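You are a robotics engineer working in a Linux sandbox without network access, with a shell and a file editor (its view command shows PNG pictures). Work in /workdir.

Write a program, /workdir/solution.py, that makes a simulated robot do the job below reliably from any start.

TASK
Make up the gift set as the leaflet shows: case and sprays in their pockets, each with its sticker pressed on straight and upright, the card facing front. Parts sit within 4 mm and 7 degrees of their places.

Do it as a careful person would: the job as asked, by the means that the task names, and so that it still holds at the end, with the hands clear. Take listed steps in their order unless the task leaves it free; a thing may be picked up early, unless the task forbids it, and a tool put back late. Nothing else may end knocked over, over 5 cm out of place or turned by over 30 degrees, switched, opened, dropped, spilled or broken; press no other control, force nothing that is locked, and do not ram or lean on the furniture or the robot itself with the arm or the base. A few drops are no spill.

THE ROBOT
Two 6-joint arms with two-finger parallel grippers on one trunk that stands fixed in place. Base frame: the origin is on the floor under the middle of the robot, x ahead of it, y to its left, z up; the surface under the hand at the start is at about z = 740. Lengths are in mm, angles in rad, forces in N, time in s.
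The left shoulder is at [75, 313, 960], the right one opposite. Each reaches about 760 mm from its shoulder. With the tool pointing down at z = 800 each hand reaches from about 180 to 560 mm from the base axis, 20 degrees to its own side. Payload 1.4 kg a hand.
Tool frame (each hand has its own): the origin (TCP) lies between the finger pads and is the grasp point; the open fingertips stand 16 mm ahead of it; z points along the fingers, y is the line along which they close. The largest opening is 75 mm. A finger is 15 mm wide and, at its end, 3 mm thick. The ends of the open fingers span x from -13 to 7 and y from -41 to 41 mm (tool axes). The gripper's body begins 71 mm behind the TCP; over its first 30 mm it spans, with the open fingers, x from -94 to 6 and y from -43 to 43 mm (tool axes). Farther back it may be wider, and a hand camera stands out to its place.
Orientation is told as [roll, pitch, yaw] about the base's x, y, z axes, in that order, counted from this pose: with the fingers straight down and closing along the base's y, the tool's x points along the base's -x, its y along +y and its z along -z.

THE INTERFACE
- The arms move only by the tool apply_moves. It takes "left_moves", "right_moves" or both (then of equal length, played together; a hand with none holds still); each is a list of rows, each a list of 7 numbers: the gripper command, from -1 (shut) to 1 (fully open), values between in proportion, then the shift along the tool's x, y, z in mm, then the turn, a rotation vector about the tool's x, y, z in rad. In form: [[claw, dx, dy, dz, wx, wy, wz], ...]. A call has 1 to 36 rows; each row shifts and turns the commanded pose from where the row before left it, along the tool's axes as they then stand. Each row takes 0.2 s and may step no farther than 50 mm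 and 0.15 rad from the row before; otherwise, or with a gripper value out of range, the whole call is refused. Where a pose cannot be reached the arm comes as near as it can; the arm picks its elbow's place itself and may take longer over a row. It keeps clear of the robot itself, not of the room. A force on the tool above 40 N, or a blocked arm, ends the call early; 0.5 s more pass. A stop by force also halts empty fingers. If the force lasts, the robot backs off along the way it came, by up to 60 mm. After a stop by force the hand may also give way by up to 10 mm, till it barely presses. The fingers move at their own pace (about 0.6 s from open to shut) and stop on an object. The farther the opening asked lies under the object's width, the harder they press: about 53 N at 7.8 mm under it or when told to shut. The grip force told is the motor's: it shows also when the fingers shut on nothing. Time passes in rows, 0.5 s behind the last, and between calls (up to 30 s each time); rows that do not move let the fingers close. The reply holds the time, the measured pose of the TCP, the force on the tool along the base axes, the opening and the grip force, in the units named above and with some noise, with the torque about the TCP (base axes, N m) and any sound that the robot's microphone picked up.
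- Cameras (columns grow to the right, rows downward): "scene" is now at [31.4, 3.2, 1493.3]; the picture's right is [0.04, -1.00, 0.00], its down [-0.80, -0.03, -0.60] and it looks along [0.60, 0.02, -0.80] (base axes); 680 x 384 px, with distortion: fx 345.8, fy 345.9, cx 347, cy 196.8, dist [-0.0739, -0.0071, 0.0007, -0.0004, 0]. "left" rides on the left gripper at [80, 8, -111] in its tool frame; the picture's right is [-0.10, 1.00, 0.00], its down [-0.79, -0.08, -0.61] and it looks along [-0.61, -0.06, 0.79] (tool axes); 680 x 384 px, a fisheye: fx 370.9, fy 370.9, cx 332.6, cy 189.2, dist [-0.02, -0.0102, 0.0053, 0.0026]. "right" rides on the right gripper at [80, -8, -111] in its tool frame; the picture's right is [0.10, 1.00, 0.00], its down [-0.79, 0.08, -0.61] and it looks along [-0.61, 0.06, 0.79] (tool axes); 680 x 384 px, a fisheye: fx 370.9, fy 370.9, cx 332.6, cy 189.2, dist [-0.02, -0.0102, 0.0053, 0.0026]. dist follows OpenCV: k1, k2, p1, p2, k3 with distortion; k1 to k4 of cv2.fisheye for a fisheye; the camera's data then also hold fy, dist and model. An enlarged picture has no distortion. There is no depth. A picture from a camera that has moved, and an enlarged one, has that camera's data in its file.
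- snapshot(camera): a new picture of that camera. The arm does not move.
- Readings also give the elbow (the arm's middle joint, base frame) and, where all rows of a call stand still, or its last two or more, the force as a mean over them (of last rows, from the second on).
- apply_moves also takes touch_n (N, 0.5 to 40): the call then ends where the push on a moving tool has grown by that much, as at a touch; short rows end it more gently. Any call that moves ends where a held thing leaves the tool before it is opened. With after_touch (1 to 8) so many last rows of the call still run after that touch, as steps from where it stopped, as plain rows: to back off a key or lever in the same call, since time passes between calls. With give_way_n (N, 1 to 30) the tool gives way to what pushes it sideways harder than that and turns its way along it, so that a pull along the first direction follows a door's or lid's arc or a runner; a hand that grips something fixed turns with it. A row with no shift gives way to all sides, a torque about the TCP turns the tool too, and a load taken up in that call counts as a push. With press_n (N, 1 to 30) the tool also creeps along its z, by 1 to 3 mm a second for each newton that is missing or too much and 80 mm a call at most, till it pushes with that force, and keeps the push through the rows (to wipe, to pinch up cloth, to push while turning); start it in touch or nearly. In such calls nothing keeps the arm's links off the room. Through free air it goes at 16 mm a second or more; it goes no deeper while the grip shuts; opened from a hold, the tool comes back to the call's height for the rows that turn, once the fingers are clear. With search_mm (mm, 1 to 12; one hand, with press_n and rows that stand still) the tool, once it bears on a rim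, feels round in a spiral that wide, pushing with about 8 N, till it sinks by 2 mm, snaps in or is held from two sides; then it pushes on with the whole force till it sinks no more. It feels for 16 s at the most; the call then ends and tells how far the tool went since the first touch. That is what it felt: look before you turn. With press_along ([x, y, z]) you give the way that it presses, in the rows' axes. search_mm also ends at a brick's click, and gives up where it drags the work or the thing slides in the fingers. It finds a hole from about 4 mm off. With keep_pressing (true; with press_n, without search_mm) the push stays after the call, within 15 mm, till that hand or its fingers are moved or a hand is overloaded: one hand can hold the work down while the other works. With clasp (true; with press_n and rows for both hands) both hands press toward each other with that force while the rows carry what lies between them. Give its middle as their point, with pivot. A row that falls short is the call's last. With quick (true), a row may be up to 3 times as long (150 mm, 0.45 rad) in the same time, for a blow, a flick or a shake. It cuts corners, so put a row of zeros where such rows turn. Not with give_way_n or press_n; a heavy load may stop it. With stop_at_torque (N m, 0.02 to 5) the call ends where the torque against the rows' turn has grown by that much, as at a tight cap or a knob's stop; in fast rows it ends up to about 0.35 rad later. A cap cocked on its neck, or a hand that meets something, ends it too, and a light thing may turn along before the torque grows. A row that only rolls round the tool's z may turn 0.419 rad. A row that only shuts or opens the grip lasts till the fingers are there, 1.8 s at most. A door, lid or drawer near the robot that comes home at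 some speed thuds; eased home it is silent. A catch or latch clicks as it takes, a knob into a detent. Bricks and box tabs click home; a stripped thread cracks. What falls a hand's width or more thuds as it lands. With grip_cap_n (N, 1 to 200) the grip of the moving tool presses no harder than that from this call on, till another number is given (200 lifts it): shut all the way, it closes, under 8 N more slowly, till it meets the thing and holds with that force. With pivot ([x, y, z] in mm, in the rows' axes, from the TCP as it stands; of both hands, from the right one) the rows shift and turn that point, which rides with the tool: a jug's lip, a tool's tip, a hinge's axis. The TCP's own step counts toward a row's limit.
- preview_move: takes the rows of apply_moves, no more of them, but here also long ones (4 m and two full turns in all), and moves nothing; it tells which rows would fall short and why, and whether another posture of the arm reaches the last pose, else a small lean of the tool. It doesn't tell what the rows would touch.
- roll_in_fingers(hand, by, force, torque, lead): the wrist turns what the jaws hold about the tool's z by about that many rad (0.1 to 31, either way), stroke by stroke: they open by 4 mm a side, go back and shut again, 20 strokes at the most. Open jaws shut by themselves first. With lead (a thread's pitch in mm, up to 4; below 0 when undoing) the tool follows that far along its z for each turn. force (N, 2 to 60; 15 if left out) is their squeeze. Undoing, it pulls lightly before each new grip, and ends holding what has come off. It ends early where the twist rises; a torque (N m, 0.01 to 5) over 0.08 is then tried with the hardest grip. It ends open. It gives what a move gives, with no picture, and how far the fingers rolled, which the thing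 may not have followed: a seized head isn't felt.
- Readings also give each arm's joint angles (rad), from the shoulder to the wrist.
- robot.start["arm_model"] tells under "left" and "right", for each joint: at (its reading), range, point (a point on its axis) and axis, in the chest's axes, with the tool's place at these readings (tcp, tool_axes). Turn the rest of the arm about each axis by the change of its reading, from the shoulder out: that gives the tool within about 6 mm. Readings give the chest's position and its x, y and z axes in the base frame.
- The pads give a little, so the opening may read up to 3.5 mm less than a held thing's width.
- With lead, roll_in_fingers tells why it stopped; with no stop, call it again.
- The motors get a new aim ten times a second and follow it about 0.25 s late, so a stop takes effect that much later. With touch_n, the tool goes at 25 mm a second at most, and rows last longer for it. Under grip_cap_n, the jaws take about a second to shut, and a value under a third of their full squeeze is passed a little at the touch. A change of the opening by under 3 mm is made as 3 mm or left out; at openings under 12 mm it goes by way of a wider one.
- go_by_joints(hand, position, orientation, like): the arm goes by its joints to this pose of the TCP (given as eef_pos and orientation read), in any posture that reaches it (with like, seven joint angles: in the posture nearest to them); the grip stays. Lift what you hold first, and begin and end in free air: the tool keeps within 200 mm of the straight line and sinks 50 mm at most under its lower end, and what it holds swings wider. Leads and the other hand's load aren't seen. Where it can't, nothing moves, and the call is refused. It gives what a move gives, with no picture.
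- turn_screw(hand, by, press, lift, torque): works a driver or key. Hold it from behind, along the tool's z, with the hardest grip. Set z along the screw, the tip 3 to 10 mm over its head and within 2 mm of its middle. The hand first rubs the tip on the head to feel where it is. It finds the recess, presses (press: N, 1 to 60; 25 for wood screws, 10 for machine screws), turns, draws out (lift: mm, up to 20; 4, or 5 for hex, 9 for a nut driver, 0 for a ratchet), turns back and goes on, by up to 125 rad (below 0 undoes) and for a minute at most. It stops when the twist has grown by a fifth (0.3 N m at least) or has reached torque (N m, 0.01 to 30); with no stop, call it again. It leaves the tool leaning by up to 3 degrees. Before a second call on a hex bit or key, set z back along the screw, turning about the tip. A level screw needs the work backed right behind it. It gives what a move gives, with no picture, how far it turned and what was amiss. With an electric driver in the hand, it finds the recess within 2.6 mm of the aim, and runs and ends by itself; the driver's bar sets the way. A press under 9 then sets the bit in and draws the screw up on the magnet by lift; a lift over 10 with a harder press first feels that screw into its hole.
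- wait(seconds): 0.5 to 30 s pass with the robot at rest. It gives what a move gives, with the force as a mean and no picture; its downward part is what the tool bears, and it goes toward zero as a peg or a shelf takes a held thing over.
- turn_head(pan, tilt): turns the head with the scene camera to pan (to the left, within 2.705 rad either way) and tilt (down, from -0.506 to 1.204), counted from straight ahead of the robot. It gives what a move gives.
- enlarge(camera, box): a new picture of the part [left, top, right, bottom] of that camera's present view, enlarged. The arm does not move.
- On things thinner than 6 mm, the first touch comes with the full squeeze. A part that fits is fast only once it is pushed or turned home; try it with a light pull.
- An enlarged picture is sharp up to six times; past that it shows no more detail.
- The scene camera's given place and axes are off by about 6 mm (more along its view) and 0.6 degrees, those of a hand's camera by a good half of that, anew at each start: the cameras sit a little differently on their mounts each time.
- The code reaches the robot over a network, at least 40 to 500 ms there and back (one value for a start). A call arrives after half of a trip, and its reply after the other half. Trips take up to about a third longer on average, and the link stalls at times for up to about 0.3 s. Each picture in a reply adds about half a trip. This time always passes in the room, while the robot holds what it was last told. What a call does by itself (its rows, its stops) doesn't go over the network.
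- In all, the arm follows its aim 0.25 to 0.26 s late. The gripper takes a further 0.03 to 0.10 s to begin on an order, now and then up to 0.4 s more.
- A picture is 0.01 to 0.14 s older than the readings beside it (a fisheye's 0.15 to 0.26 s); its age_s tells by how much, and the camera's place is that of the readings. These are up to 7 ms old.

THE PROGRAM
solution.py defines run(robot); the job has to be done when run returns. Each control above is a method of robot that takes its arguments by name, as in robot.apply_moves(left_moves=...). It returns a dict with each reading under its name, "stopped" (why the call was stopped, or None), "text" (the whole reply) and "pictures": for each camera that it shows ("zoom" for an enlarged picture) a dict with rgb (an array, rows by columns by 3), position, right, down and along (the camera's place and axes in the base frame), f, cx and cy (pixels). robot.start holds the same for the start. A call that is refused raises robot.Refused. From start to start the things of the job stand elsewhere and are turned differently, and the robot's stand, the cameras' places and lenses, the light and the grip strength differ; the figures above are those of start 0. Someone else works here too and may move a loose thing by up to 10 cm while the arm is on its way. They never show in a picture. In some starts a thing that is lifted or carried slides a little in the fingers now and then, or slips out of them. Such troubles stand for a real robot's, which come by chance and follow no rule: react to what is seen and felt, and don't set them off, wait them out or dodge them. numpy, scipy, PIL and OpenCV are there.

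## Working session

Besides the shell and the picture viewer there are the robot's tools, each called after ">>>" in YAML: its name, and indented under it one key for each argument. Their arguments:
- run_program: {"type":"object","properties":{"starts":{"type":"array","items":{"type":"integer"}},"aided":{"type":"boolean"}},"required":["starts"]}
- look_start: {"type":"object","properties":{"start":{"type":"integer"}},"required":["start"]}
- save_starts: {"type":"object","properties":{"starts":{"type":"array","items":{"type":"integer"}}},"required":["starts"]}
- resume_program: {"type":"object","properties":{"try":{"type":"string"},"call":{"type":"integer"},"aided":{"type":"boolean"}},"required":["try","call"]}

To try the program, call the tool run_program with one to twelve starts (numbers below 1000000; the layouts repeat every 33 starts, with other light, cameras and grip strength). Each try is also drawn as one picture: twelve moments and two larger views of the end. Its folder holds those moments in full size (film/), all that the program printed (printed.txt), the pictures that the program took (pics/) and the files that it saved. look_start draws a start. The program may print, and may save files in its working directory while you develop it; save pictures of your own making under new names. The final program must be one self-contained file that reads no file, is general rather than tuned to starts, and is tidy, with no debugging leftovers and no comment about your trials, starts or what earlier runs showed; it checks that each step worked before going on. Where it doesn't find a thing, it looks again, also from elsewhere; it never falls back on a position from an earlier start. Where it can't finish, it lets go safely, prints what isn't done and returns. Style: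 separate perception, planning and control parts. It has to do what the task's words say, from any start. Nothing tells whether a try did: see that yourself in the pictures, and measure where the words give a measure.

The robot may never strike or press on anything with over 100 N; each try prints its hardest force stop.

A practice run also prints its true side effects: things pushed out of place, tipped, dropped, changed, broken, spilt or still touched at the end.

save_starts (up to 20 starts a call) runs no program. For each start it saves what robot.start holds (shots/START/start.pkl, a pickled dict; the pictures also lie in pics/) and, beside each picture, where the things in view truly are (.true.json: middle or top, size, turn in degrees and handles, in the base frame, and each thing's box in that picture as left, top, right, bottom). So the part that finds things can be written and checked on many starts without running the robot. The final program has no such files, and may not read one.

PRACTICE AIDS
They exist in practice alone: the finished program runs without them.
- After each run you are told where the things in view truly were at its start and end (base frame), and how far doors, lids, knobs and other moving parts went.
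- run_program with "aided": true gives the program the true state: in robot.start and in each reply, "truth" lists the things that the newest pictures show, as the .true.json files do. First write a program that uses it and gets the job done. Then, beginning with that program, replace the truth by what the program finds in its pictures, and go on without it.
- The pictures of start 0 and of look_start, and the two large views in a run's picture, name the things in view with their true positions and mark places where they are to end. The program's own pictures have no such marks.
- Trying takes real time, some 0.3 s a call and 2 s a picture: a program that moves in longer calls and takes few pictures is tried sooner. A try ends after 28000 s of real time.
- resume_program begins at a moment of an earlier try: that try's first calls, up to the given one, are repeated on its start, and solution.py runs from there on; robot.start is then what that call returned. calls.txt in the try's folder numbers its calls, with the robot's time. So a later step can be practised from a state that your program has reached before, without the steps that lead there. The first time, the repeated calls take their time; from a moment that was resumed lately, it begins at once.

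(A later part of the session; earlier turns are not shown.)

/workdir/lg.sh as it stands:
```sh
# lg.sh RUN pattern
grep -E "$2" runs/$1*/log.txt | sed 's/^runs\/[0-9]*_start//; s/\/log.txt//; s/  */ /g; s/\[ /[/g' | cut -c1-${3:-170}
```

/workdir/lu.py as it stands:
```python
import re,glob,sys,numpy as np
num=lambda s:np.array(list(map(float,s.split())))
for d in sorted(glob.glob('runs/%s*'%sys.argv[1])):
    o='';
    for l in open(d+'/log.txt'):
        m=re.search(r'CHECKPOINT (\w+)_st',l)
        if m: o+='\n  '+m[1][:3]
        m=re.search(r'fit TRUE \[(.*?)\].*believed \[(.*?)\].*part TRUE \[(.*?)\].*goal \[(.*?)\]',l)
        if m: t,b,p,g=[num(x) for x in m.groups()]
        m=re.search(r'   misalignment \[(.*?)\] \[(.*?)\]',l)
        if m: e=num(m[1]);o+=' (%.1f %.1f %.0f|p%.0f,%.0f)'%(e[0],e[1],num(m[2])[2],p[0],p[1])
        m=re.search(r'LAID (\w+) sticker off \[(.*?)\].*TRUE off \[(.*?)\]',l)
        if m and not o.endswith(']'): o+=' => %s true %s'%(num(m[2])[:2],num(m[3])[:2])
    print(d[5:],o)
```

>>> run_program:
  starts: [10047,9980,10007,9944,9909,9983,10012,9966,9914,9985,10050,7341]
  aided: true

```text
start 10047: the program ran to its end; ended at 799 s after 452 calls; force stops 0; side effects: none; picture: runs/091_start10047/film.png
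truly, at the start (base frame, mm): yellow mask case middle [490.0, 192.0, 759.0], turned -88.0 degrees; pink pocket spray middle [499.0, 347.0, 765.0], turned -95.0 degrees; blue pocket spray middle [496.0, 269.0, 765.0], turned -86.0 degrees; navy sticker middle [556.0, -260.0, 814.0], turned -90.0 degrees; green sticker middle [543.0, -320.0, 814.0], turned -90.0 degrees; orange sticker middle [543.0, -200.0, 814.0], turned -90.0 degrees; yellow greeting card middle [627.0, 290.0, 811.0], turned -90.0 degrees; pen pot middle [-15.0, 630.0, 799.0], turned 180.0 degrees; sticker peel block middle [572.0, -260.0, 781.0], turned -90.0 degrees
truly, at the end (base frame, mm): yellow mask case middle [488.0, 4.0, 774.0], turned -90.0 degrees; pink pocket spray middle [490.0, 79.0, 777.0], turned -90.0 degrees; blue pocket spray middle [490.0, -86.0, 777.0], turned -89.0 degrees; navy sticker middle [487.0, 4.0, 785.0], turned -90.0 degrees; green sticker middle [469.0, 86.0, 794.0], turned -89.0 degrees; orange sticker middle [469.0, -78.0, 794.0], turned -90.0 degrees; yellow greeting card middle [566.0, 4.0, 814.0], turned -90.0 degrees; pen pot middle [-15.0, 630.0, 799.0], turned 180.0 degrees; sticker peel block middle [572.0, -260.0, 781.0], turned -90.0 degrees
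The gift set is made up.

start 9980: the program ran to its end; ended at 837 s after 455 calls; force stops 0; side effects: none; picture: runs/091_start9980/film.png
truly, at the start (base frame, mm): yellow mask case middle [490.0, 242.0, 759.0], turned -88.0 degrees; pink pocket spray middle [514.0, 420.0, 765.0], turned 20.0 degrees; blue pocket spray middle [496.0, 319.0, 765.0], turned -86.0 degrees; navy sticker middle [556.0, -210.0, 814.0], turned -90.0 degrees; green sticker middle [543.0, -270.0, 814.0], turned -90.0 degrees; orange sticker middle [543.0, -150.0, 814.0], turned -90.0 degrees; yellow greeting card middle [628.0, 340.0, 811.0], turned -90.0 degrees; pen pot middle [-15.0, 680.0, 799.0], turned 180.0 degrees; sticker peel block middle [572.0, -210.0, 781.0], turned -90.0 degrees
truly, at the end (base frame, mm): yellow mask case middle [490.0, 56.0, 774.0], turned -90.0 degrees; pink pocket spray middle [489.0, 131.0, 777.0], turned -90.0 degrees; blue pocket spray middle [488.0, -35.0, 777.0], turned -90.0 degrees; navy sticker middle [488.0, 56.0, 785.0], turned -90.0 degrees; green sticker middle [467.0, 139.0, 794.0], turned -90.0 degrees; orange sticker middle [467.0, -27.0, 794.0], turned -90.0 degrees; yellow greeting card middle [564.0, 55.0, 814.0], turned -90.0 degrees; pen pot middle [-15.0, 680.0, 799.0], turned 180.0 degrees; sticker peel block middle [571.0, -210.0, 781.0], turned -90.0 degrees
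The gift set is made up.

start 10007: the program ran to its end; ended at 714 s after 442 calls; force stops 0; side effects: none; picture: runs/091_start10007/film.png
truly, at the start (base frame, mm): yellow mask case middle [490.0, 192.0, 759.0], turned -88.0 degrees; pink pocket spray middle [499.0, 347.0, 765.0], turned -95.0 degrees; blue pocket spray middle [496.0, 269.0, 765.0], turned -86.0 degrees; navy sticker middle [556.0, -260.0, 814.0], turned -90.0 degrees; green sticker middle [543.0, -320.0, 814.0], turned -90.0 degrees; orange sticker middle [543.0, -200.0, 814.0], turned -90.0 degrees; yellow greeting card middle [627.0, 290.0, 811.0], turned -90.0 degrees; pen pot middle [-15.0, 630.0, 799.0], turned 180.0 degrees; sticker peel block middle [572.0, -260.0, 781.0], turned -90.0 degrees
truly, at the end (base frame, mm): yellow mask case middle [489.0, 6.0, 774.0], turned -90.0 degrees; pink pocket spray middle [488.0, 81.0, 777.0], turned -90.0 degrees; blue pocket spray middle [487.0, -84.0, 777.0], turned -90.0 degrees; navy sticker middle [488.0, 6.0, 785.0], turned -90.0 degrees; green sticker middle [466.0, 88.0, 794.0], turned -89.0 degrees; orange sticker middle [467.0, -77.0, 794.0], turned -90.0 degrees; yellow greeting card middle [563.0, 5.0, 814.0], turned -90.0 degrees; pen pot middle [-15.0, 630.0, 799.0], turned 180.0 degrees; sticker peel block middle [571.0, -260.0, 781.0], turned -90.0 degrees
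The gift set is made up.

start 9944: the program ran to its end; ended at 831 s after 475 calls; force stops 0; side effects: none; picture: runs/091_start9944/film.png
truly, at the start (base frame, mm): yellow mask case middle [490.0, 192.0, 759.0], turned -88.0 degrees; pink pocket spray middle [499.0, 347.0, 765.0], turned -95.0 degrees; blue pocket spray middle [496.0, 269.0, 765.0], turned -86.0 degrees; navy sticker middle [556.0, -260.0, 814.0], turned -90.0 degrees; green sticker middle [543.0, -320.0, 814.0], turned -90.0 degrees; orange sticker middle [543.0, -200.0, 814.0], turned -90.0 degrees; yellow greeting card middle [627.0, 290.0, 811.0], turned -90.0 degrees; pen pot middle [-15.0, 630.0, 799.0], turned 180.0 degrees; sticker peel block middle [572.0, -260.0, 781.0], turned -90.0 degrees
truly, at the end (base frame, mm): yellow mask case middle [489.0, 6.0, 774.0], turned -90.0 degrees; pink pocket spray middle [489.0, 81.0, 777.0], turned -90.0 degrees; blue pocket spray middle [488.0, -84.0, 777.0], turned -90.0 degrees; navy sticker middle [488.0, 5.0, 785.0], turned -90.0 degrees; green sticker middle [468.0, 87.0, 794.0], turned -89.0 degrees; orange sticker middle [467.0, -76.0, 794.0], turned -91.0 degrees; yellow greeting card middle [565.0, 5.0, 814.0], turned -90.0 degrees; pen pot middle [-15.0, 630.0, 799.0], turned 180.0 degrees; sticker peel block middle [571.0, -260.0, 781.0], turned -90.0 degrees
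The gift set is made up.

start 9909: the program ran to its end; ended at 721 s after 428 calls; force stops 0; side effects: none; picture: runs/091_start9909/film.png
truly, at the start (base frame, mm): yellow mask case middle [490.0, 192.0, 759.0], turned -88.0 degrees; pink pocket spray middle [499.0, 347.0, 765.0], turned -95.0 degrees; blue pocket spray middle [496.0, 269.0, 765.0], turned -86.0 degrees; navy sticker middle [556.0, -260.0, 814.0], turned -90.0 degrees; green sticker middle [543.0, -320.0, 814.0], turned -90.0 degrees; orange sticker middle [543.0, -200.0, 814.0], turned -90.0 degrees; yellow greeting card middle [628.0, 290.0, 811.0], turned -90.0 degrees; pen pot middle [-15.0, 630.0, 799.0], turned 180.0 degrees; sticker peel block middle [572.0, -260.0, 781.0], turned -90.0 degrees
truly, at the end (base frame, mm): yellow mask case middle [490.0, 5.0, 774.0], turned -90.0 degrees; pink pocket spray middle [489.0, 79.0, 777.0], turned -90.0 degrees; blue pocket spray middle [488.0, -85.0, 777.0], turned -90.0 degrees; navy sticker middle [489.0, 5.0, 785.0], turned -90.0 degrees; green sticker middle [468.0, 86.0, 794.0], turned -90.0 degrees; orange sticker middle [466.0, -78.0, 794.0], turned -90.0 degrees; yellow greeting card middle [564.0, 5.0, 814.0], turned -90.0 degrees; pen pot middle [-15.0, 630.0, 799.0], turned 180.0 degrees; sticker peel block middle [571.0, -260.0, 781.0], turned -90.0 degrees
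The gift set is made up.

start 9983: the program ran to its end; ended at 809 s after 476 calls; force stops 0; side effects: none; picture: runs/091_start9983/film.png
truly, at the start (base frame, mm): yellow mask case middle [490.0, 192.0, 759.0], turned -88.0 degrees; pink pocket spray middle [499.0, 347.0, 765.0], turned -95.0 degrees; blue pocket spray middle [496.0, 269.0, 765.0], turned -86.0 degrees; navy sticker middle [556.0, -260.0, 814.0], turned -90.0 degrees; green sticker middle [543.0, -320.0, 814.0], turned -90.0 degrees; orange sticker middle [543.0, -200.0, 814.0], turned -90.0 degrees; yellow greeting card middle [628.0, 290.0, 811.0], turned -90.0 degrees; pen pot middle [-15.0, 630.0, 799.0], turned 180.0 degrees; sticker peel block middle [572.0, -260.0, 781.0], turned -90.0 degrees
truly, at the end (base frame, mm): yellow mask case middle [490.0, 4.0, 774.0], turned -90.0 degrees; pink pocket spray middle [490.0, 79.0, 777.0], turned -90.0 degrees; blue pocket spray middle [490.0, -86.0, 777.0], turned -90.0 degrees; navy sticker middle [490.0, 3.0, 785.0], turned -90.0 degrees; green sticker middle [467.0, 86.0, 794.0], turned -90.0 degrees; orange sticker middle [468.0, -78.0, 794.0], turned -90.0 degrees; yellow greeting card middle [565.0, 4.0, 814.0], turned -90.0 degrees; pen pot middle [-15.0, 630.0, 799.0], turned 180.0 degrees; sticker peel block middle [571.0, -260.0, 781.0], turned -90.0 degrees
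The gift set is made up.

start 10012: the program ran to its end; ended at 799 s after 474 calls; force stops 0; side effects: none; picture: runs/091_start10012/film.png
truly, at the start (base frame, mm): yellow mask case middle [490.0, 192.0, 759.0], turned -88.0 degrees; pink pocket spray middle [499.0, 347.0, 765.0], turned -95.0 degrees; blue pocket spray middle [496.0, 269.0, 765.0], turned -86.0 degrees; navy sticker middle [556.0, -260.0, 814.0], turned -90.0 degrees; green sticker middle [543.0, -320.0, 814.0], turned -90.0 degrees; orange sticker middle [543.0, -200.0, 814.0], turned -90.0 degrees; yellow greeting card middle [628.0, 290.0, 811.0], turned -90.0 degrees; gift box middle [500.0, 5.0, 760.0], turned -90.0 degrees; gift set board middle [545.0, 5.0, 753.0], turned -90.0 degrees; sticker peel block middle [572.0, -260.0, 781.0], turned -90.0 degrees
truly, at the end (base frame, mm): yellow mask case middle [489.0, 4.0, 774.0], turned -90.0 degrees; pink pocket spray middle [489.0, 80.0, 777.0], turned -91.0 degrees; blue pocket spray middle [487.0, -85.0, 777.0], turned -90.0 degrees; navy sticker middle [489.0, 4.0, 785.0], turned -91.0 degrees; green sticker middle [467.0, 87.0, 794.0], turned -91.0 degrees; orange sticker middle [465.0, -77.0, 794.0], turned -90.0 degrees; yellow greeting card middle [564.0, 5.0, 814.0], turned -90.0 degrees; pen pot middle [-15.0, 630.0, 799.0], turned 180.0 degrees; sticker peel block middle [570.0, -260.0, 781.0], turned -90.0 degrees
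The gift set is made up.

start 9966: the program ran to its end; ended at 913 s after 532 calls; force stops 0; side effects: none; picture: runs/091_start9966/film.png
truly, at the start (base frame, mm): yellow mask case middle [494.0, 172.0, 759.0], turned 89.0 degrees; pink pocket spray middle [499.0, 347.0, 765.0], turned -95.0 degrees; blue pocket spray middle [476.0, 260.0, 765.0], turned 73.0 degrees; navy sticker middle [556.0, -260.0, 814.0], turned -90.0 degrees; green sticker middle [543.0, -320.0, 814.0], turned -90.0 degrees; orange sticker middle [543.0, -200.0, 814.0], turned -90.0 degrees; yellow greeting card middle [628.0, 290.0, 811.0], turned -90.0 degrees; pen pot middle [-15.0, 630.0, 799.0], turned 180.0 degrees; sticker peel block middle [572.0, -260.0, 781.0], turned -90.0 degrees
truly, at the end (base frame, mm): yellow mask case middle [489.0, 4.0, 774.0], turned -90.0 degrees; pink pocket spray middle [490.0, 80.0, 777.0], turned -90.0 degrees; blue pocket spray middle [490.0, -86.0, 777.0], turned -90.0 degrees; navy sticker middle [489.0, 4.0, 785.0], turned -90.0 degrees; green sticker middle [469.0, 86.0, 794.0], turned -89.0 degrees; orange sticker middle [469.0, -78.0, 794.0], turned -90.0 degrees; yellow greeting card middle [565.0, 4.0, 814.0], turned -90.0 degrees; pen pot middle [-15.0, 630.0, 799.0], turned 180.0 degrees; sticker peel block middle [570.0, -260.0, 781.0], turned -90.0 degrees
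The gift set is made up.

start 9914: the program ran to its end; ended at 782 s after 446 calls; force stops 0; side effects: none; picture: runs/091_start9914/film.png
truly, at the start (base frame, mm): yellow mask case middle [490.0, 242.0, 759.0], turned -88.0 degrees; pink pocket spray middle [514.0, 420.0, 765.0], turned 20.0 degrees; blue pocket spray middle [496.0, 319.0, 765.0], turned -86.0 degrees; navy sticker middle [556.0, -210.0, 814.0], turned -90.0 degrees; green sticker middle [543.0, -270.0, 814.0], turned -90.0 degrees; orange sticker middle [543.0, -150.0, 814.0], turned -90.0 degrees; yellow greeting card middle [628.0, 340.0, 811.0], turned -90.0 degrees; gift box middle [500.0, 55.0, 760.0], turned -90.0 degrees; gift set board middle [545.0, 55.0, 753.0], turned -90.0 degrees; sticker peel block middle [572.0, -210.0, 781.0], turned -90.0 degrees
truly, at the end (base frame, mm): yellow mask case middle [489.0, 56.0, 774.0], turned -90.0 degrees; pink pocket spray middle [488.0, 131.0, 777.0], turned -90.0 degrees; blue pocket spray middle [489.0, -34.0, 777.0], turned -90.0 degrees; navy sticker middle [488.0, 55.0, 785.0], turned -90.0 degrees; green sticker middle [466.0, 137.0, 794.0], turned -89.0 degrees; orange sticker middle [467.0, -27.0, 794.0], turned -90.0 degrees; yellow greeting card middle [564.0, 56.0, 814.0], turned -90.0 degrees; pen pot middle [-15.0, 680.0, 799.0], turned 180.0 degrees; sticker peel block middle [571.0, -210.0, 781.0], turned -90.0 degrees
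The gift set is made up.

start 9985: the program ran to its end; ended at 860 s after 450 calls; force stops 0; side effects: none; picture: runs/091_start9985/film.png
truly, at the start (base frame, mm): yellow mask case middle [490.0, 242.0, 759.0], turned -88.0 degrees; pink pocket spray middle [506.0, 426.0, 765.0], turned 33.0 degrees; blue pocket spray middle [496.0, 319.0, 765.0], turned -86.0 degrees; navy sticker middle [556.0, -210.0, 814.0], turned -90.0 degrees; green sticker middle [543.0, -270.0, 814.0], turned -90.0 degrees; orange sticker middle [543.0, -150.0, 814.0], turned -90.0 degrees; yellow greeting card middle [628.0, 340.0, 811.0], turned -90.0 degrees; pen pot middle [-15.0, 680.0, 799.0], turned 180.0 degrees; sticker peel block middle [572.0, -210.0, 781.0], turned -90.0 degrees
truly, at the end (base frame, mm): yellow mask case middle [488.0, 55.0, 774.0], turned -90.0 degrees; pink pocket spray middle [489.0, 129.0, 777.0], turned -90.0 degrees; blue pocket spray middle [488.0, -36.0, 777.0], turned -90.0 degrees; navy sticker middle [487.0, 56.0, 785.0], turned -90.0 degrees; green sticker middle [468.0, 137.0, 794.0], turned -90.0 degrees; orange sticker middle [467.0, -29.0, 794.0], turned -90.0 degrees; yellow greeting card middle [564.0, 54.0, 814.0], turned -90.0 degrees; pen pot middle [-15.0, 680.0, 799.0], turned 180.0 degrees; sticker peel block middle [570.0, -210.0, 781.0], turned -90.0 degrees
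The gift set is made up.

start 10050: the program ran to its end; ended at 841 s after 526 calls; force stops 0; side effects: none; picture: runs/091_start10050/film.png
truly, at the start (base frame, mm): yellow mask case middle [490.0, 192.0, 759.0], turned -88.0 degrees; pink pocket spray middle [515.0, 381.0, 765.0], turned 15.0 degrees; blue pocket spray middle [496.0, 269.0, 765.0], turned -86.0 degrees; navy sticker middle [556.0, -260.0, 814.0], turned -90.0 degrees; green sticker middle [543.0, -320.0, 814.0], turned -90.0 degrees; orange sticker middle [543.0, -200.0, 814.0], turned -90.0 degrees; yellow greeting card middle [628.0, 290.0, 811.0], turned -90.0 degrees; pen pot middle [-15.0, 630.0, 799.0], turned 180.0 degrees; sticker peel block middle [572.0, -260.0, 781.0], turned -90.0 degrees
truly, at the end (base frame, mm): yellow mask case middle [488.0, 4.0, 774.0], turned -90.0 degrees; pink pocket spray middle [489.0, 79.0, 777.0], turned -90.0 degrees; blue pocket spray middle [487.0, -86.0, 777.0], turned -90.0 degrees; navy sticker middle [488.0, 3.0, 785.0], turned -90.0 degrees; green sticker middle [468.0, 86.0, 794.0], turned -91.0 degrees; orange sticker middle [466.0, -78.0, 794.0], turned -89.0 degrees; yellow greeting card middle [564.0, 3.0, 814.0], turned -90.0 degrees; pen pot middle [-15.0, 630.0, 799.0], turned 180.0 degrees; sticker peel block middle [571.0, -260.0, 781.0], turned -90.0 degrees
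The gift set is made up.

start 7341: the program ran to its end; ended at 908 s after 470 calls; force stops 0; side effects: none; picture: runs/091_start7341/film.png
truly, at the start (base frame, mm): yellow mask case middle [490.0, 192.0, 759.0], turned -88.0 degrees; pink pocket spray middle [499.0, 347.0, 765.0], turned -95.0 degrees; blue pocket spray middle [496.0, 269.0, 765.0], turned -86.0 degrees; navy sticker middle [556.0, -260.0, 814.0], turned -90.0 degrees; green sticker middle [543.0, -320.0, 814.0], turned -90.0 degrees; orange sticker middle [543.0, -200.0, 814.0], turned -90.0 degrees; yellow greeting card middle [628.0, 290.0, 811.0], turned -90.0 degrees; pen pot middle [-15.0, 630.0, 799.0], turned 180.0 degrees; sticker peel block middle [572.0, -260.0, 781.0], turned -90.0 degrees
truly, at the end (base frame, mm): yellow mask case middle [488.0, 3.0, 774.0], turned -90.0 degrees; pink pocket spray middle [490.0, 78.0, 777.0], turned -90.0 degrees; blue pocket spray middle [488.0, -86.0, 777.0], turned -90.0 degrees; navy sticker middle [487.0, 2.0, 785.0], turned -90.0 degrees; green sticker middle [468.0, 86.0, 794.0], turned -90.0 degrees; orange sticker middle [467.0, -80.0, 794.0], turned -90.0 degrees; yellow greeting card middle [565.0, 4.0, 814.0], turned -90.0 degrees; pen pot middle [-15.0, 630.0, 799.0], turned 180.0 degrees; sticker peel block middle [571.0, -260.0, 781.0], turned -90.0 degrees
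The gift set is made up.
```

```bash
cd /workdir; cp -r src src_091; sh lg.sh 091 TROUBLE 140; sh lg.sh 091 FINAL 300; python3 lu.py 091 | tail -30
```

```text
10050:[380 604s] TROUBLE the orange sticker does not come to its place
7341:[401 790s] TROUBLE the left arm was stopped: stopped in row 3 (left hand): the held thing left the tool; the commanded pose is now the 
9944:[124 164s] TROUBLE the fingers missed the pink spray
9985:[415 813s] TROUBLE the card does not go into its slot
10007:[442 712s] FINAL mask [1 1 0] y0 t0 | nav [0 1 0] y0 t0 | blue [-1 0 0] y0 t0 | ora [0 0 0] y0 t0 | pink [0 2 0] y0 t0 | gre [-1 1 0] y1 t0 | card [0 0 0] y0 t0
10012:[474 795s] FINAL mask [1 -1 0] y0 t0 | nav [1 -1 0] y-1 t0 | blue [-1 -0 0] y0 t0 | ora [-2 0 0] y0 t0 | pink [1 0 0] y-1 t0 | gre [0 0 0] y-1 t0 | card [1 0 0] y0 t0
10047:[452 795s] FINAL mask [-1 0 0] y0 t0 | nav [-2 0 0] y0 t0 | blue [1 -1 0] y1 t0 | ora [1 0 0] y0 t0 | pink [1 0 0] y0 t0 | gre [1 0 0] y1 t0 | card [2 0 0] y0 t1
10050:[526 837s] FINAL mask [0 0 0] y0 t0 | nav [0 -1 0] y0 t0 | blue [-1 -0 0] y0 t0 | ora [-1 0 0] y1 t0 | pink [1 0 0] y0 t0 | gre [1 0 0] y-1 t0 | card [1 -1 0] y0 t0
7341:[470 901s] FINAL mask [-1 -1 0] y0 t0 | nav [-2 -2 0] y0 t0 | blue [-1 -0 0] y0 t0 | ora [-1 -2 0] y0 t0 | pink [1 -0 0] y0 t0 | gre [0 0 0] y0 t0 | card [1 0 0] y0 t1
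9909:[428 718s] FINAL mask [1 1 0] y0 t0 | nav [0 1 0] y0 t0 | blue [-1 0 0] y0 t0 | ora [-2 0 0] y0 t0 | pink [0 0 0] y0 t0 | gre [0 0 0] y0 t0 | card [0 1 0] y0 t0
9914:[446 778s] FINAL mask [0 0 0] y0 t0 | nav [-1 -1 0] y0 t0 | blue [0 -0 0] y0 t0 | ora [-1 -1 0] y0 t0 | pink [-1 0 0] y0 t0 | gre [-2 -1 0] y1 t0 | card [0 0 0] y0 t0
9944:[475 828s] FINAL mask [0 0 0] y0 t0 | nav [-1 -1 0] y0 t0 | blue [-1 -0 0] y0 t0 | ora [-1 0 0] y-1 t0 | pink [0 0 0] y0 t0 | gre [0 -1 0] y1 t0 | card [1 -1 0] y0 t0
9966:[532 910s] FINAL mask [0 0 0] y0 t0 | nav [0 0 0] y0 t0 | blue [1 -0 0] y0 t0 | ora [1 0 0] y0 t0 | pink [1 2 0] y0 t0 | gre [1 0 0] y1 t0 | card [1 0 0] y0 t0
9980:[455 831s] FINAL mask [1 1 0] y0 t0 | nav [-1 1 0] y0 t0 | blue [-1 -0 0] y0 t0 | ora [-1 0 0] y0 t0 | pink [0 2 0] y0 t0 | gre [-1 2 0] y0 t0 | card [0 0 0] y0 t0
9983:[476 805s] FINAL mask [1 0 0] y0 t0 | nav [1 -1 0] y0 t0 | blue [1 -0 0] y0 t0 | ora [0 0 0] y0 t0 | pink [1 0 0] y0 t0 | gre [-1 0 0] y0 t0 | card [1 0 0] y0 t0
9985:[450 853s] FINAL mask [-1 0 0] y0 t0 | nav [-2 1 0] y0 t0 | blue [-1 -2 0] y0 t0 | ora [-1 -2 0] y0 t0 | pink [0 -0 0] y0 t0 | gre [0 0 0] y0 t0 | card [0 -1 0] y0 t0
  nav (-0.4 -0.6 0|p-12,0) => [-1.1 -0.9] true [-1.  0.]
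  ora (1.0 1.3 -0|p-12,-82) (0.4 -0.8 -0|p-13,-82) => [-0.9 -0.8] true [ 0.  -1.5]
091_start9909 
  gre (-0.2 -1.0 -0|p-12,82) (-0.2 -0.4 -1|p-12,82) => [-0.4 -0.7] true [ 0.  -0.5]
  nav (0.1 0.3 -0|p-11,0) => [-0.7  0.7] true [-1.  1.]
  ora (-0.1 0.2 0|p-13,-82) => [-1.4  0.3] true [-1.  -0.5]
091_start9914 
  gre (-0.1 -0.4 -1|p-12,82) => [-1.7 -1.8] true [-1.  -2.5]
  nav (-0.0 -0.7 0|p-12,0) => [-0.7 -1. ] true [-1. -1.]
  ora (0.1 -0.5 -0|p-11,-82) => [-1.4 -0.5] true [-1.  -0.5]
091_start9944 
  gre (-0.3 -0.5 -0|p-12,82) => [-0.2 -0.5] true [ 0.  -0.5]
  nav (0.3 0.3 -0|p-11,-1) => [-0.4 -0.1] true [0. 0.]
  ora (0.2 0.6 -1|p-13,-82) => [-0.4  0.9] true [0.  0.5]
091_start9966 
  gre (0.1 -0.6 0|p-12,82) => [-0.3 -0.4] true [ 0.  -0.5]
  nav (0.3 0.0 0|p-11,0) => [-0.2  0.6] true [0. 1.]
  ora (-0.5 0.4 0|p-11,-82) => [-0.5  0.1] true [0.  0.5]
091_start9980 
  gre (-0.3 1.0 -0|p-12,82) (0.0 1.2 -1|p-11,82) => [-1.   0.9] true [-1.   0.5]
  nav (1.4 -0.5 0|p-11,-1) (-1.6 0.9 1|p-11,-1) (-0.8 0.3 -0|p-12,-1) => [-1.9  0.2] true [-2.  1.]
  ora (0.4 0.6 -0|p-13,-82) => [-0.1  0.6] true [0.  0.5]
091_start9983 
  gre (-1.3 -0.2 1|p-12,82) (0.2 1.2 -1|p-11,82) (-1.0 -0.3 1|p-11,82) => [-1.9  0.2] true [-2.  -0.5]
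  nav (0.3 -0.7 -0|p-13,0) => [ 0.2 -1. ] true [ 0. -1.]
  ora (-0.5 -1.5 -0|p-11,-82) (0.4 0.6 0|p-11,-82) => [-0.8  0.8] true [-1.   0.5]
091_start9985 
  gre (-0.4 0.6 0|p-12,80) => [-0.7  0.6] true [-1.   0.5]
  nav (-0.1 0.8 0|p-11,-1) => [-1.2  0.6] true [-1.  1.]
  ora (0.6 -1.1 -0|p-13,-82) (-0.4 -1.1 0|p-12,-82) => [-0.9 -1. ] true [-1.  -0.5]
```

```bash
cd /workdir && python3 lu.py 091_start10050; awk '$1>=352 && $1<=400' runs/091_start10050/moves.txt | sed -E 's/ +/ /g; s/\[ /[/g' | cut -c1-150; grep -E "misalignment|   fit TRUE" runs/091_start10050/log.txt | awk -F'[][ ]+' '$2>350' | sed -E 's/ +/ /g; s/\[ /[/g' | cut -c1-190
```

```text
091_start10050 
  gre (-1.7 0.4 1|p-12,80) (-1.0 -1.1 0|p-12,82) (-0.0 0.4 -2|p-12,82) => [0.2 0.1] true [ 1.  -0.5]
  nav (1.7 -0.7 -0|p-13,0) (-1.0 -1.0 1|p-13,1) (1.0 -0.9 0|p-12,0) => [-0.3 -1. ] true [ 0. -1.]
  ora (0.9 3.4 -1|p-12,-82) (0.9 3.1 -0|p-12,-82) (0.1 2.9 -0|p-12,-82) (0.4 2.7 0|p-13,-82) (-0.6 2.6 0|p-13,-82) (0.3 2.5 0|p-12,-82) (1.8 1.0 1|p-12,-82) (-0.0 1.1 1|p-13,-84) => [-0.2  0.6] true [0.  0.5]
352 r settle to [443.2 -71.8 807. ] len 3.4 err [1.1 3.1 0.2] [0.9 -0.1 0.5]deg F [-1.8 0.1 0.6] gap 0.0
353 r settle to [443.2 -71.8 807. ] len 3.3 err [0.9 2.8 0.6] [0.6 0.1 0.4]deg F [2.2 3.2 -3.7] gap 0.0
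354 r settle to [443.2 -71.8 807. ] len 3.0 err [0.7 2.6 0.6] [0.6 0. 0.4]deg F [1.1 1.8 2. ] gap 0.0
357 r settle to [443.1 -72.3 807. ] len 3.3 err [0.6 3.3 0.8] [0.4 -0.2 0.9]deg F [0. 3.7 -5.2] gap 0.0
358 r settle to [443.1 -72.3 807. ] len 3.5 err [1.2 3.1 -0. ] [0.8 0. 0.3]deg F [-1.2 -0.8 1.3] gap 0.0
359 r settle to [443.1 -72.3 807. ] len 3.3 err [0.8 2.4 0.5] [0.5 -0.1 0.5]deg F [3.2 4.3 -3.2] gap 0.0
360 r settle to [443.1 -72.3 807. ] len 2.6 err [0.7 2.3 0.1] [0.7 -0.1 0.4]deg F [2. 2.3 -2.6] gap 0.0
363 r settle to [443.6 -73.1 807. ] len 3.1 err [0.5 3.3 0.6] [0.3 -0.2 0.5]deg F [0.5 3.6 -3. ] gap 0.0
364 r settle to [443.6 -73.1 807. ] len 3.4 err [0. 2.8 1.1] [0.6 -0.2 0.4]deg F [1. 2.9 -3.6] gap 0.0
365 r settle to [443.6 -73.1 807. ] len 3.0 err [-0.3 2.4 0.6] [0.4 -0. 0.4]deg F [-1.5 2.9 1.7] gap 0.0
366 r settle to [443.6 -73.1 807. ] len 2.5 err [-0.3 2.4 0.6] [0.4 -0. 0.4]deg F [-1.3 0.8 2.3] gap 0.0
369 r settle to [443. -73.3 807. ] len 2.7 err [0. 2.9 1.1] [0.5 -0.2 0.4]deg F [-0.6 1.6 -2.7] gap 0.0
370 r settle to [443. -73.3 807. ] len 3.1 err [-0.2 2.6 0.8] [0.4 -0.1 0.4]deg F [0.6 2.2 -0.4] gap 0.0
371 r settle to [443. -73.3 807. ] len 2.8 err [-0.3 2.6 0.6] [0.4 -0.1 0.5]deg F [-0.3 0.9 2. ] gap 0.0
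372 r settle to [443. -73.3 807. ] len 2.7 err [-0.2 2.4 0.5] [0.4 -0.1 0.5]deg F [-1.4 1. -0.2] gap 0.0
375 r settle to [443.4 -73.5 807. ] len 2.6 err [-0.7 3. -0.2] [0.1 0.2 0.6]deg F [0.8 2. -0.1] gap 0.0
376 r settle to [443.4 -73.5 807. ] len 3.1 err [-0.2 2.2 0.6] [0.4 -0.1 0.4]deg F [0.3 2.8 1.1] gap 0.0
377 r settle to [443.4 -73.5 807. ] len 2.3 err [0.1 1.9 0.1] [0.3 0.1 0.4]deg F [-1.9 1.7 3.6] gap 0.0
378 r settle to [443.4 -73.5 807. ] len 1.9 err [0.3 2.1 0. ] [0.3 0.1 0.4]deg F [1. 1.5 2. ] gap 0.0
381 r lift to [443.7 -71.4 822. ] len 15.0 err [-0.6 -0.5 -0.3] [-0.1 0.1 0.1]deg F [1.3 0.4 -2.9] gap 0.0
382 r line_up to [445.6 -72.5 824.3] len 3.7 err [-0.3 1.4 0.5] [0.1 0.1 -0. ]deg F [0.2 -1.7 1.6] gap 0.0
385 r line_up to [447.1 -72.8 815. ] len 10.1 err [0.5 0. 0.3] [-0.4 0.1 0.4]deg F [-1.4 -0.9 4.3] gap 0.0
388 r line_up to [444.5 -72.6 806.5] len 9.3 err [0.1 1.6 0.3] [-0.1 -0.1 0.1]deg F [-1.1 -1.4 2.7] gap 0.0
389 r settle to [444.5 -72.6 806.5] len 1.6 err [-0.2 1.6 -0.8] [0.3 0.1 0.5]deg F [1.9 2. -3.3] gap 0.0
390 r settle to [444.5 -72.6 806.5] len 1.8 err [-0. 1.5 -1.3] [0. 0.3 0.3]deg F [-0.1 0.4 -2. ] gap 0.0
391 r settle to [444.5 -72.6 806.5] len 2.0 err [0.4 1.9 1.4] [0.4 -0.4 0.4]deg F [0.7 2.6 -2. ] gap 0.0
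392 r settle to [444.5 -72.6 806.5] len 2.4 err [0.3 1.3 0.2] [0.5 -0.1 0.3]deg F [-0.8 -1. -1.6] gap 0.0
395 r settle to [442.9 -71.9 806.5] len 2.0 err [1.6 0.9 1.5] [0.3 -0.4 0. ]deg F [0.2 -3.2 1.7] gap 0.0
396 r settle to [442.9 -71.9 806.5] len 2.3 err [0.7 0.7 0.5] [0.2 -0.1 -0. ]deg F [1.4 1.7 -0.3] gap 0.0
397 r settle to [442.9 -71.9 806.5] len 1.1 err [0.1 0. -0.1] [0.1 -0. -0. ]deg F [1.3 0.2 0.2] gap 0.0
400 l release to [486.9 -70. 822.5] len 70.5 err [1.6 -1.5 1.5] [-0.2 -0.5 -0.2]deg F [-7. 6.5 -0.2] gap 0.0
[354 585s] > StickerStep misalignment
[356 585s] fit TRUE [-32. -80. 28.] yaw 0 tilt 15 | believed [-31.6 -80.7 27.1] rpy[0.9 13.5 0.8] part TRUE [-12. -82.5 5. ] yaw 0 tilt 2 goal [-32.8 -83.4 21.9] rpy[0. 0. 0.2]
[356 585s] misalignment [0.9 3.1 0. ] [0. 0. -0.]deg
[360 590s] > StickerStep misalignment
[362 590s] fit TRUE [-33. -81. 28.] yaw 1 tilt 9 | believed [-32.2 -81. 26.7] rpy[1.6 9.9 0.9] part TRUE [-12.1 -82.5 5. ] yaw 1 tilt 2 goal [-32.8 -83.8 21.9] rpy[0. 0. 0.6]
[362 590s] misalignment [0.1 2.9 0. ] [0. -0. -0.5]deg
[366 595s] > StickerStep misalignment
[368 595s] fit TRUE [-33. -81. 28.] yaw 2 tilt 13 | believed [-32.1 -80.9 27.1] rpy[2.1 11.9 2.3] part TRUE [-13.1 -82.5 5. ] yaw 1 tilt 3 goal [-32.7 -83.9 21.9] rpy[0. 0. 1.1]
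[368 595s] misalignment [0.4 2.7 0. ] [0. 0. 0.1]deg
[372 599s] > StickerStep misalignment
[374 599s] fit TRUE [-33. -81. 29.] yaw 2 tilt 10 | believed [-32.8 -81.1 27.3] rpy[2.3 9.9 2.4] part TRUE [-13.3 -82.5 6. ] yaw 2 tilt 3 goal [-33. -83.6 21.9] rpy[0. 0. 1.8]
[374 599s] misalignment [-0.6 2.6 0. ] [0. -0. 0.2]deg
[378 604s] > StickerStep misalignment
[380 604s] fit TRUE [-32. -81. 28.] yaw 2 tilt 10 | believed [-31.9 -81.1 26.6] rpy[2.6 10.3 2.6] part TRUE [-12.1 -82.5 5. ] yaw 1 tilt 3 goal [-32.5 -83.7 21.9] rpy[0. 0. 1.8]
[380 604s] misalignment [0.3 2.5 0. ] [0. -0. 0.2]deg
[384 607s] fit TRUE [-32. -82. 43.] yaw 1 tilt 20 | believed [-33. -82. 43.6] rpy[-0.4 20. 1.6] part TRUE [-12.1 -81.5 5. ] yaw 1 tilt 0 goal [-32.6 -83.7 21.9] rpy[0. 0. 2.]
[387 610s] fit TRUE [-29. -83. 32.] yaw 2 tilt 20 | believed [-29.7 -83.7 33.1] rpy[-0.1 20.2 2.4] part TRUE [-12.1 -81.5 5. ] yaw 1 tilt 0 goal [-32.6 -83.7 21.9] rpy[0. 0. 2.]
[392 616s] > StickerStep misalignment
[394 616s] fit TRUE [-32. -82. 27.] yaw 2 tilt 12 | believed [-30.8 -82.3 26.2] rpy[0.2 11.7 1.8] part TRUE [-12.1 -82.5 5. ] yaw 1 tilt 1 goal [-32.6 -83.7 21.9] rpy[0. 0. 2.]
[394 616s] misalignment [1.8 1. -0. ] [0. 0. 0.8]deg
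[397 619s] > StickerStep misalignment
[399 619s] fit TRUE [-33. -82. 28.] yaw 1 tilt 6 | believed [-32.6 -82.8 26.7] rpy[0.1 7.7 0.9] part TRUE [-13. -83.5 7. ] yaw 0 tilt 2 goal [-33.1 -83.3 21.9] rpy[0. 0. 0.9]
[399 619s] misalignment [-0. 1.1 0. ] [0. -0. 0.7]deg
```

```bash
cd /workdir && cat src/00_head.py src/20_models.py src/25_kinematics.py src/62_plan_sticker.py; sed -n 1,26p src/70_job.py
```

```text
"""Makes up the gift set: case and sprays into their pockets, stickers on, card into its slot.

Things are found by fitting their known outlines to enlarged pictures. The gift box serves as
the landmark by which the cameras and the arms' readings are set right. The file has three main
parts: perception (where things are), planning (how to take them) and control (doing it).
"""

from collections import namedtuple
from contextlib import suppress
from functools import lru_cache, partial
from itertools import combinations, product
from operator import attrgetter

import cv2
import numpy as np
from scipy.spatial.transform import Rotation


class Trouble(Exception):
    """A step did not work."""
# ---------------------------------------------------------------------------
# What is known beforehand: the shapes of the gripper and of the things (mm)
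# ---------------------------------------------------------------------------

FULL_OPENING = 75.0
TIP = 16.0
# Cross sections of a finger in the tool frame: z, x from, x to, thickness.
FINGER = [(16.0, -4.7, 5.0, 1.4), (11.8, -10.3, 7.8, 1.6), (-14.8, -29.1, 7.9, 6.3),
          (-50.3, -63.8, 8.6, 20.5), (-72.0, -94.0, 8.6, 23.0)]

# The heights of the table, the mat on it, the top of the box and the stickers on their peel block.
TABLE_Z = 740.0
MAT_Z = 748.0
BOX_Z = 772.0
LINER_Z = 814.3

# The frame of the box: origin in the middle of its top, x to the back, y to the left.
BOX_SIZE = (158.0, 236.0)
POCKET_X = -12.0
SLOT_X = 63.0
SLOT_DEPTH, SLOT_PLAY = 19.0, 1.4
# The lean in its slot (degrees) at which the middle of the card comes to be 4 mm off its place.
CARD_LEAN = 4.2
MAT_MIDDLE, MAT_SIZE = (45.0, 0.0), (290.0, 780.0)

# The frame of the card: origin in the middle of its lower edge, x through it, z up.
CARD_WIDTH, CARD_HEIGHT, CARD_THICKNESS = 160.0, 122.0, 1.5
CARD_TOP = np.array([[0, -CARD_WIDTH / 2, CARD_HEIGHT], [0, CARD_WIDTH / 2, CARD_HEIGHT]])

# The card's stand is a bar: the heights of its slot's floor and of its top, and its width behind the slot.
BAR_FLOOR_Z, BAR_TOP_Z, BAR_BACK = 750.0, 766.0, 10.0


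def finger_sections(gap, side):
    """The corners of a finger's cross sections in the tool frame, from its tip back."""
    return [np.array([[x, side * (gap / 2 + y), z] for x in (back, front) for y in (0, thickness)])
            for z, back, front, thickness in FINGER]


def gripper_bodies(gap):
    """The gripper as convex bodies in the tool frame."""
    bodies = [cuboid((-94, -41, -90), (9, 41, -66))]
    for side in (-1, 1):
        sections = finger_sections(gap, side)
        bodies += [np.vstack(sections[:3]), np.vstack(sections[2:])]
    return bodies


def hand_bodies(gap):
    """The gripper with the wrist behind it and the camera on its stick."""
    return gripper_bodies(gap) + [cuboid((-65, -38, -215), (30, 38, -90)), cuboid((30, -18, -135), (102, 18, -98))]
# ---------------------------------------------------------------------------
# What is known beforehand: the arms' kinematics, and what their readings miss
# ---------------------------------------------------------------------------

class Chain:
    """The kinematics of one arm."""

    USED = [0, 1, 3, 4, 5, 6]
    POSTURES = [[0.0, 0.7, 1.7, 0.7, 1.57, 0.0], [0.4, 1.0, 1.5, 0.0, 1.57, 1.5], [0.4, 1.0, 1.5, 0.0, 1.57, -1.5]]
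    LEAST_ELBOW = 0.35

    def __init__(self, model, chest):
        self.home = np.array(model["at"])[self.USED]
        self.low, self.high = np.array(model["range"])[self.USED].T
        self.low[2] = max(self.low[2], self.LEAST_ELBOW)
        self.points = np.array(model["point"])[self.USED] + chest
        self.axes = np.array([unit(axis) for axis in np.array(model["axis"])[self.USED]])
        axes = Rotation.from_matrix(np.array(model["tool_axes"]).T).as_matrix()
        self.tool = make_pose(np.array(model["tcp"]) + chest, axes)

    def frames(self, joints):
        """The tool's pose, and a point and the direction of each joint's axis."""
        turned, shift = np.eye(3), np.zeros(3)
        points, axes = np.empty((6, 3)), np.empty((6, 3))
        for i, angle in enumerate(joints - self.home):
            points[i], axes[i] = turned @ self.points[i] + shift, turned @ self.axes[i]
            turned = turned @ rotation(self.axes[i] * angle)
            shift = points[i] - turned @ self.points[i]
        return make_pose(shift, turned) @ self.tool, points, axes

    def pose(self, joints):
        return self.frames(joints)[0]

    def jacobian(self, joints, point=None):
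        pose, points, axes = self.frames(joints)
        return np.vstack([np.cross(axes, (pose[:3, 3] if point is None else point) - points).T, axes.T])

    def follow(self, pose, joints, rounds=40):
        """The joint angles for a pose, found from nearby ones, and the miss in mm."""
        weights = np.array([1, 1, 1, 200, 200, 200.0])
        for _ in range(rounds):
            now, points, axes = self.frames(joints)
            turn = cv2.Rodrigues(pose[:3, :3] @ now[:3, :3].T)[0].ravel()
            miss = np.concatenate([pose[:3, 3] - now[:3, 3], turn]) * weights
            if norm(miss) < 0.03:
                break
            jacobian = np.vstack([np.cross(axes, now[:3, 3] - points).T, axes.T]) * weights[:, None]
            step = np.linalg.solve(jacobian.T @ jacobian + 25 * np.eye(6), jacobian.T @ miss)
            joints = np.clip(joints + step * min(1, 0.4 / np.abs(step).max()), self.low, self.high)
        return joints, norm(miss)

    def solve(self, pose):
        """The joint angles for a pose, or None if it is out of reach."""
        for posture in self.POSTURES:
            joints, miss = self.follow(pose, np.array(posture), 25)
            if miss < 0.5:
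                return joints
        return None

    def leeway(self, joints):
        """How far the joint that is nearest to a stop is from it."""
        return min((joints - self.low).min(), (self.high - joints).min())

    def loads(self, joints):
        """The torque of the arm's own weight on each joint, less its usual value (N m)."""
        pose, points, axes = self.frames(joints)
        places = np.vstack([points[2:], transform(pose, [-35, 0, -85])])
        masses = np.array([1.3, 0.65, 0.4, 0.4, 0.7])
        torques = [axes[i] @ np.cross(masses[max(i - 1, 0):] @ (places[max(i - 1, 0):] - points[i]), -Z)
                   for i in range(6)]
        return np.array(torques) * 0.00981 - [0, 9.0, 5.8, 0.8, 0, 0]


class Calibration:
    """A Kalman filter for how the true arm differs from its readings: by an offset, a play
    and a sag in each joint, a rest that changes as the joint moves, and a shift of the whole."""

    PLAY, REST, SHIFT = slice(6, 12), slice(18, 24), slice(24, 27)
    USUAL_PLAY = np.array([3.6, 1.0, 1.0, 1.3, 2.3, 2.3]) * 1e-3
    USUAL_SAG = np.array([0.0, 0.7, 0.7, 7.0, 7.0, 0.0]) * 1e-3
    OFFSET_SPREAD = np.array([13.0, 13.0, 13.0, 38.0, 38.0, 38.0]) * 1e-3
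    PLAY_SPREAD = np.array([0.5, 0.4, 0.4, 0.6, 0.5, 0.8]) * 1e-3
    SAG_SPREAD = np.array([0.1, 0.7, 1.5, 4.0, 8.0, 0.1]) * 1e-3
    REST_SPREAD = np.array([2.5, 2.0, 2.5, 4.0, 4.0, 4.0]) * 1e-3
    SHIFT_SPREAD = np.array([13.0, 7.0, 1.0])

    def __init__(self, chain):
        self.chain = chain
        self.state = np.concatenate([np.zeros(6), self.USUAL_PLAY, self.USUAL_SAG, np.zeros(9)])
        spread = np.concatenate([self.OFFSET_SPREAD, self.PLAY_SPREAD, self.SAG_SPREAD,
                                 self.REST_SPREAD, self.SHIFT_SPREAD])
        self.covariance = np.diag(spread ** 2)
        self.flank = np.zeros(6)

    def moved(self, change):
        """Takes in a move of the joints, which takes up their play and renews the rest."""
        self.flank = np.clip(self.flank + change / np.maximum(self.state[self.PLAY], 1e-3), -1, 1)
        kept = np.ones(27)
        kept[self.REST] = np.exp(-np.maximum(np.abs(change) - 0.001, 0) / 0.4)
        self.state *= kept
        self.covariance *= np.outer(kept, kept)
        self.covariance[self.REST, self.REST] += np.diag((1 - kept[self.REST] ** 2) * self.REST_SPREAD ** 2)

    def effects(self, joints, flank):
        """The matrix that turns the state into joint errors."""
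        return np.hstack([np.eye(6), -np.diag(flank), np.diag(self.chain.loads(joints)), np.eye(6), np.zeros((6, 3))])

    def true_joints(self, joints):
        return joints + self.effects(joints, self.flank) @ self.state

    def pose(self, joints):
        """The tool's true pose at these readings."""
        return shifted(self.chain.pose(self.true_joints(joints)), self.state[self.SHIFT])

    def reach(self, pose):
        """The readings at which the tool has about this pose, or None if it is out of reach."""
        goal = self.chain.solve(shifted(pose, -self.state[self.SHIFT]))
        return None if goal is None else goal - self.effects(goal, np.zeros(6)) @ self.state

    def joints_for(self, pose, joints):
        """The readings at which the tool truly has the pose, coming from the given ones."""
        now = self.true_joints(joints)
        pose = shifted(pose, -self.state[self.SHIFT])
        goal, miss = self.chain.follow(pose, now)
        if miss > 3:
            goal = self.chain.solve(pose)
        if goal is None:
            raise Trouble("a pose is out of reach")
        flank = np.where(np.abs(goal - now) > 0.0015, np.sign(goal - now), self.flank)
        return goal - self.effects(goal, flank) @ self.state

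    def sensitivity(self, joints, point):
        """How the state moves the hand, as a twist about the point."""
        point = point - self.state[self.SHIFT]
        matrix = self.chain.jacobian(self.true_joints(joints), point) @ self.effects(joints, self.flank)
        matrix[:3, self.SHIFT] = np.eye(3)
        return matrix

    def doubt(self, joints, point):
        """The covariance of the hand's pose, as a twist about the point."""
        matrix = self.sensitivity(joints, point)
        return matrix @ self.covariance @ matrix.T + np.diag([0.2] * 3 + [0.002] * 3) ** 2

    def correct(self, joints, point, twist, covariance):
        """Takes in a fit that began from `doubt` and found the hand off by this twist."""
        doubt = self.doubt(joints, point)
        gain = self.covariance @ self.sensitivity(joints, point).T @ np.linalg.inv(doubt)
        self.state += gain @ twist
        self.covariance -= gain @ (doubt - covariance) @ gain.T
# ---------------------------------------------------------------------------
# Planning: how to peel a sticker, lay it and press it on
# ---------------------------------------------------------------------------

PINCH_PITCH, LAYING_PITCH, LAID_SLOPE = rad(25), rad(20), rad(11)
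BITE = 11.0
PRESSING_FORCE = 9.0


def tip_pose(position, axes):
    """The tool's pose with its fingertips at a position."""
    return make_pose(position, axes) @ make_pose([0, 0, -TIP])


def pinch_pose(position, pitch=PINCH_PITCH):
    """The tool reaching forward and a little down, with one finger above the other."""
    return tip_pose(position, axes_from(rotation(Y * pitch) @ X, -Z))


def peeling_path(sticker):
    """Tool poses in the sticker's frame that lift it off its liner, from the pinch on."""
    start, free = X * (BITE - sticker.size[0] / 2), sticker.size[0] - BITE
    return [pinch_pose(start + free * np.array([ahead, 0, up]))
            for ahead, up in [(0, 0), (0.03, 0.12), (0.09, 0.3), (0.2, 0.52), (0.37, 0.8), (0.54, 1.15), (0.54, 1.6)]]


def offered_pose(sticker, height, slope=LAYING_PITCH):
    """A sticker's pose in the frame of its place when it slopes down to its far end, which is at a height."""
    end = X * sticker.size[0] / 2
    return make_pose(end + Z * height, rotation(Y * slope)) @ make_pose(-end)


def laying_pose(sticker, held):
    """The tool's pose in the frame of a sticker's place when the far end rests there and the sticker sags."""
    tool = offered_pose(sticker, 0) @ inverse(held)
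    tip = transform(inverse(held), Z * TIP)
    return shifted(tool, transform(offered_pose(sticker, 0, LAID_SLOPE), tip) - transform(tool, Z * TIP))


def pinning_spot(sticker):
    """Where to pin a sticker down while its near end is still held."""
    return X * (sticker.size[0] / 2 - 6)


def pressing_spots(sticker):
    """Points all over a sticker, from its far end to its near end."""
    length, width = sticker.size
    lanes = [-3.5, 3.5] if width < 30 else [-14, 0, 14]
    places = np.linspace(length / 2 - 3, 3 - length / 2, int(length * len(lanes) / 7))
    return np.array([[x, lanes[i % len(lanes)], 0] for i, x in enumerate(places)])


def plan_press(arm, points, obstacles):
    """The most upright way for the shut fingers to press on some points.
    Returns its lean and the tool's pose when they touch the origin."""
    tips = np.vstack([finger_sections(0, side)[0] for side in (-1, 1)])
    body = hand_points(0)[hand_points(0)[:, 2] < -10]
    for lean in (0, 10, 20, 27, 34, 41):
        for yaw, roll in [(90, 0), (75, 0), (75, 20), (90, 25), (50, 20), (25, 0)]:
            axes = hand_pose(np.zeros(3), -yaw * arm.sign, lean)[:3, :3] @ rotation(Z * rad(roll) * arm.sign)
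            corners = tips @ axes.T
            tool = make_pose(-corners[corners[:, 2] < corners[:, 2].min() + 0.5].mean(0), axes)
            poses = [shifted(tool, point) for point in points]
            if strain(arm, poses + [shifted(poses[0], Z * 25)]) < 0.8 and obstacles.clearance(body, poses) > 8:
                return lean, tool
    return np.inf, None
# ---------------------------------------------------------------------------
# Control: the two hands at work
# ---------------------------------------------------------------------------

def attempt(action, recovery, tries):
    """Does something, and after a trouble recovers and does it again."""
    for left in reversed(range(tries)):
        try:
            return action()
        except Trouble:
            if not left:
                raise
            recovery()


class Workplace:
    """The arms, the cameras and the scene, with the moves that all steps use."""

    def __init__(self, robot):
        self.left, self.right = Arm(robot, "left"), Arm(robot, "right")
        self.left.partner, self.right.partner = self.right, self.left
        self.cameras = {arm: HandCamera(robot, arm) for arm in (self.left, self.right)}
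        self.head = HeadCamera(robot)
        self.scene = Scene(self.head)

    def prepare(self):
```

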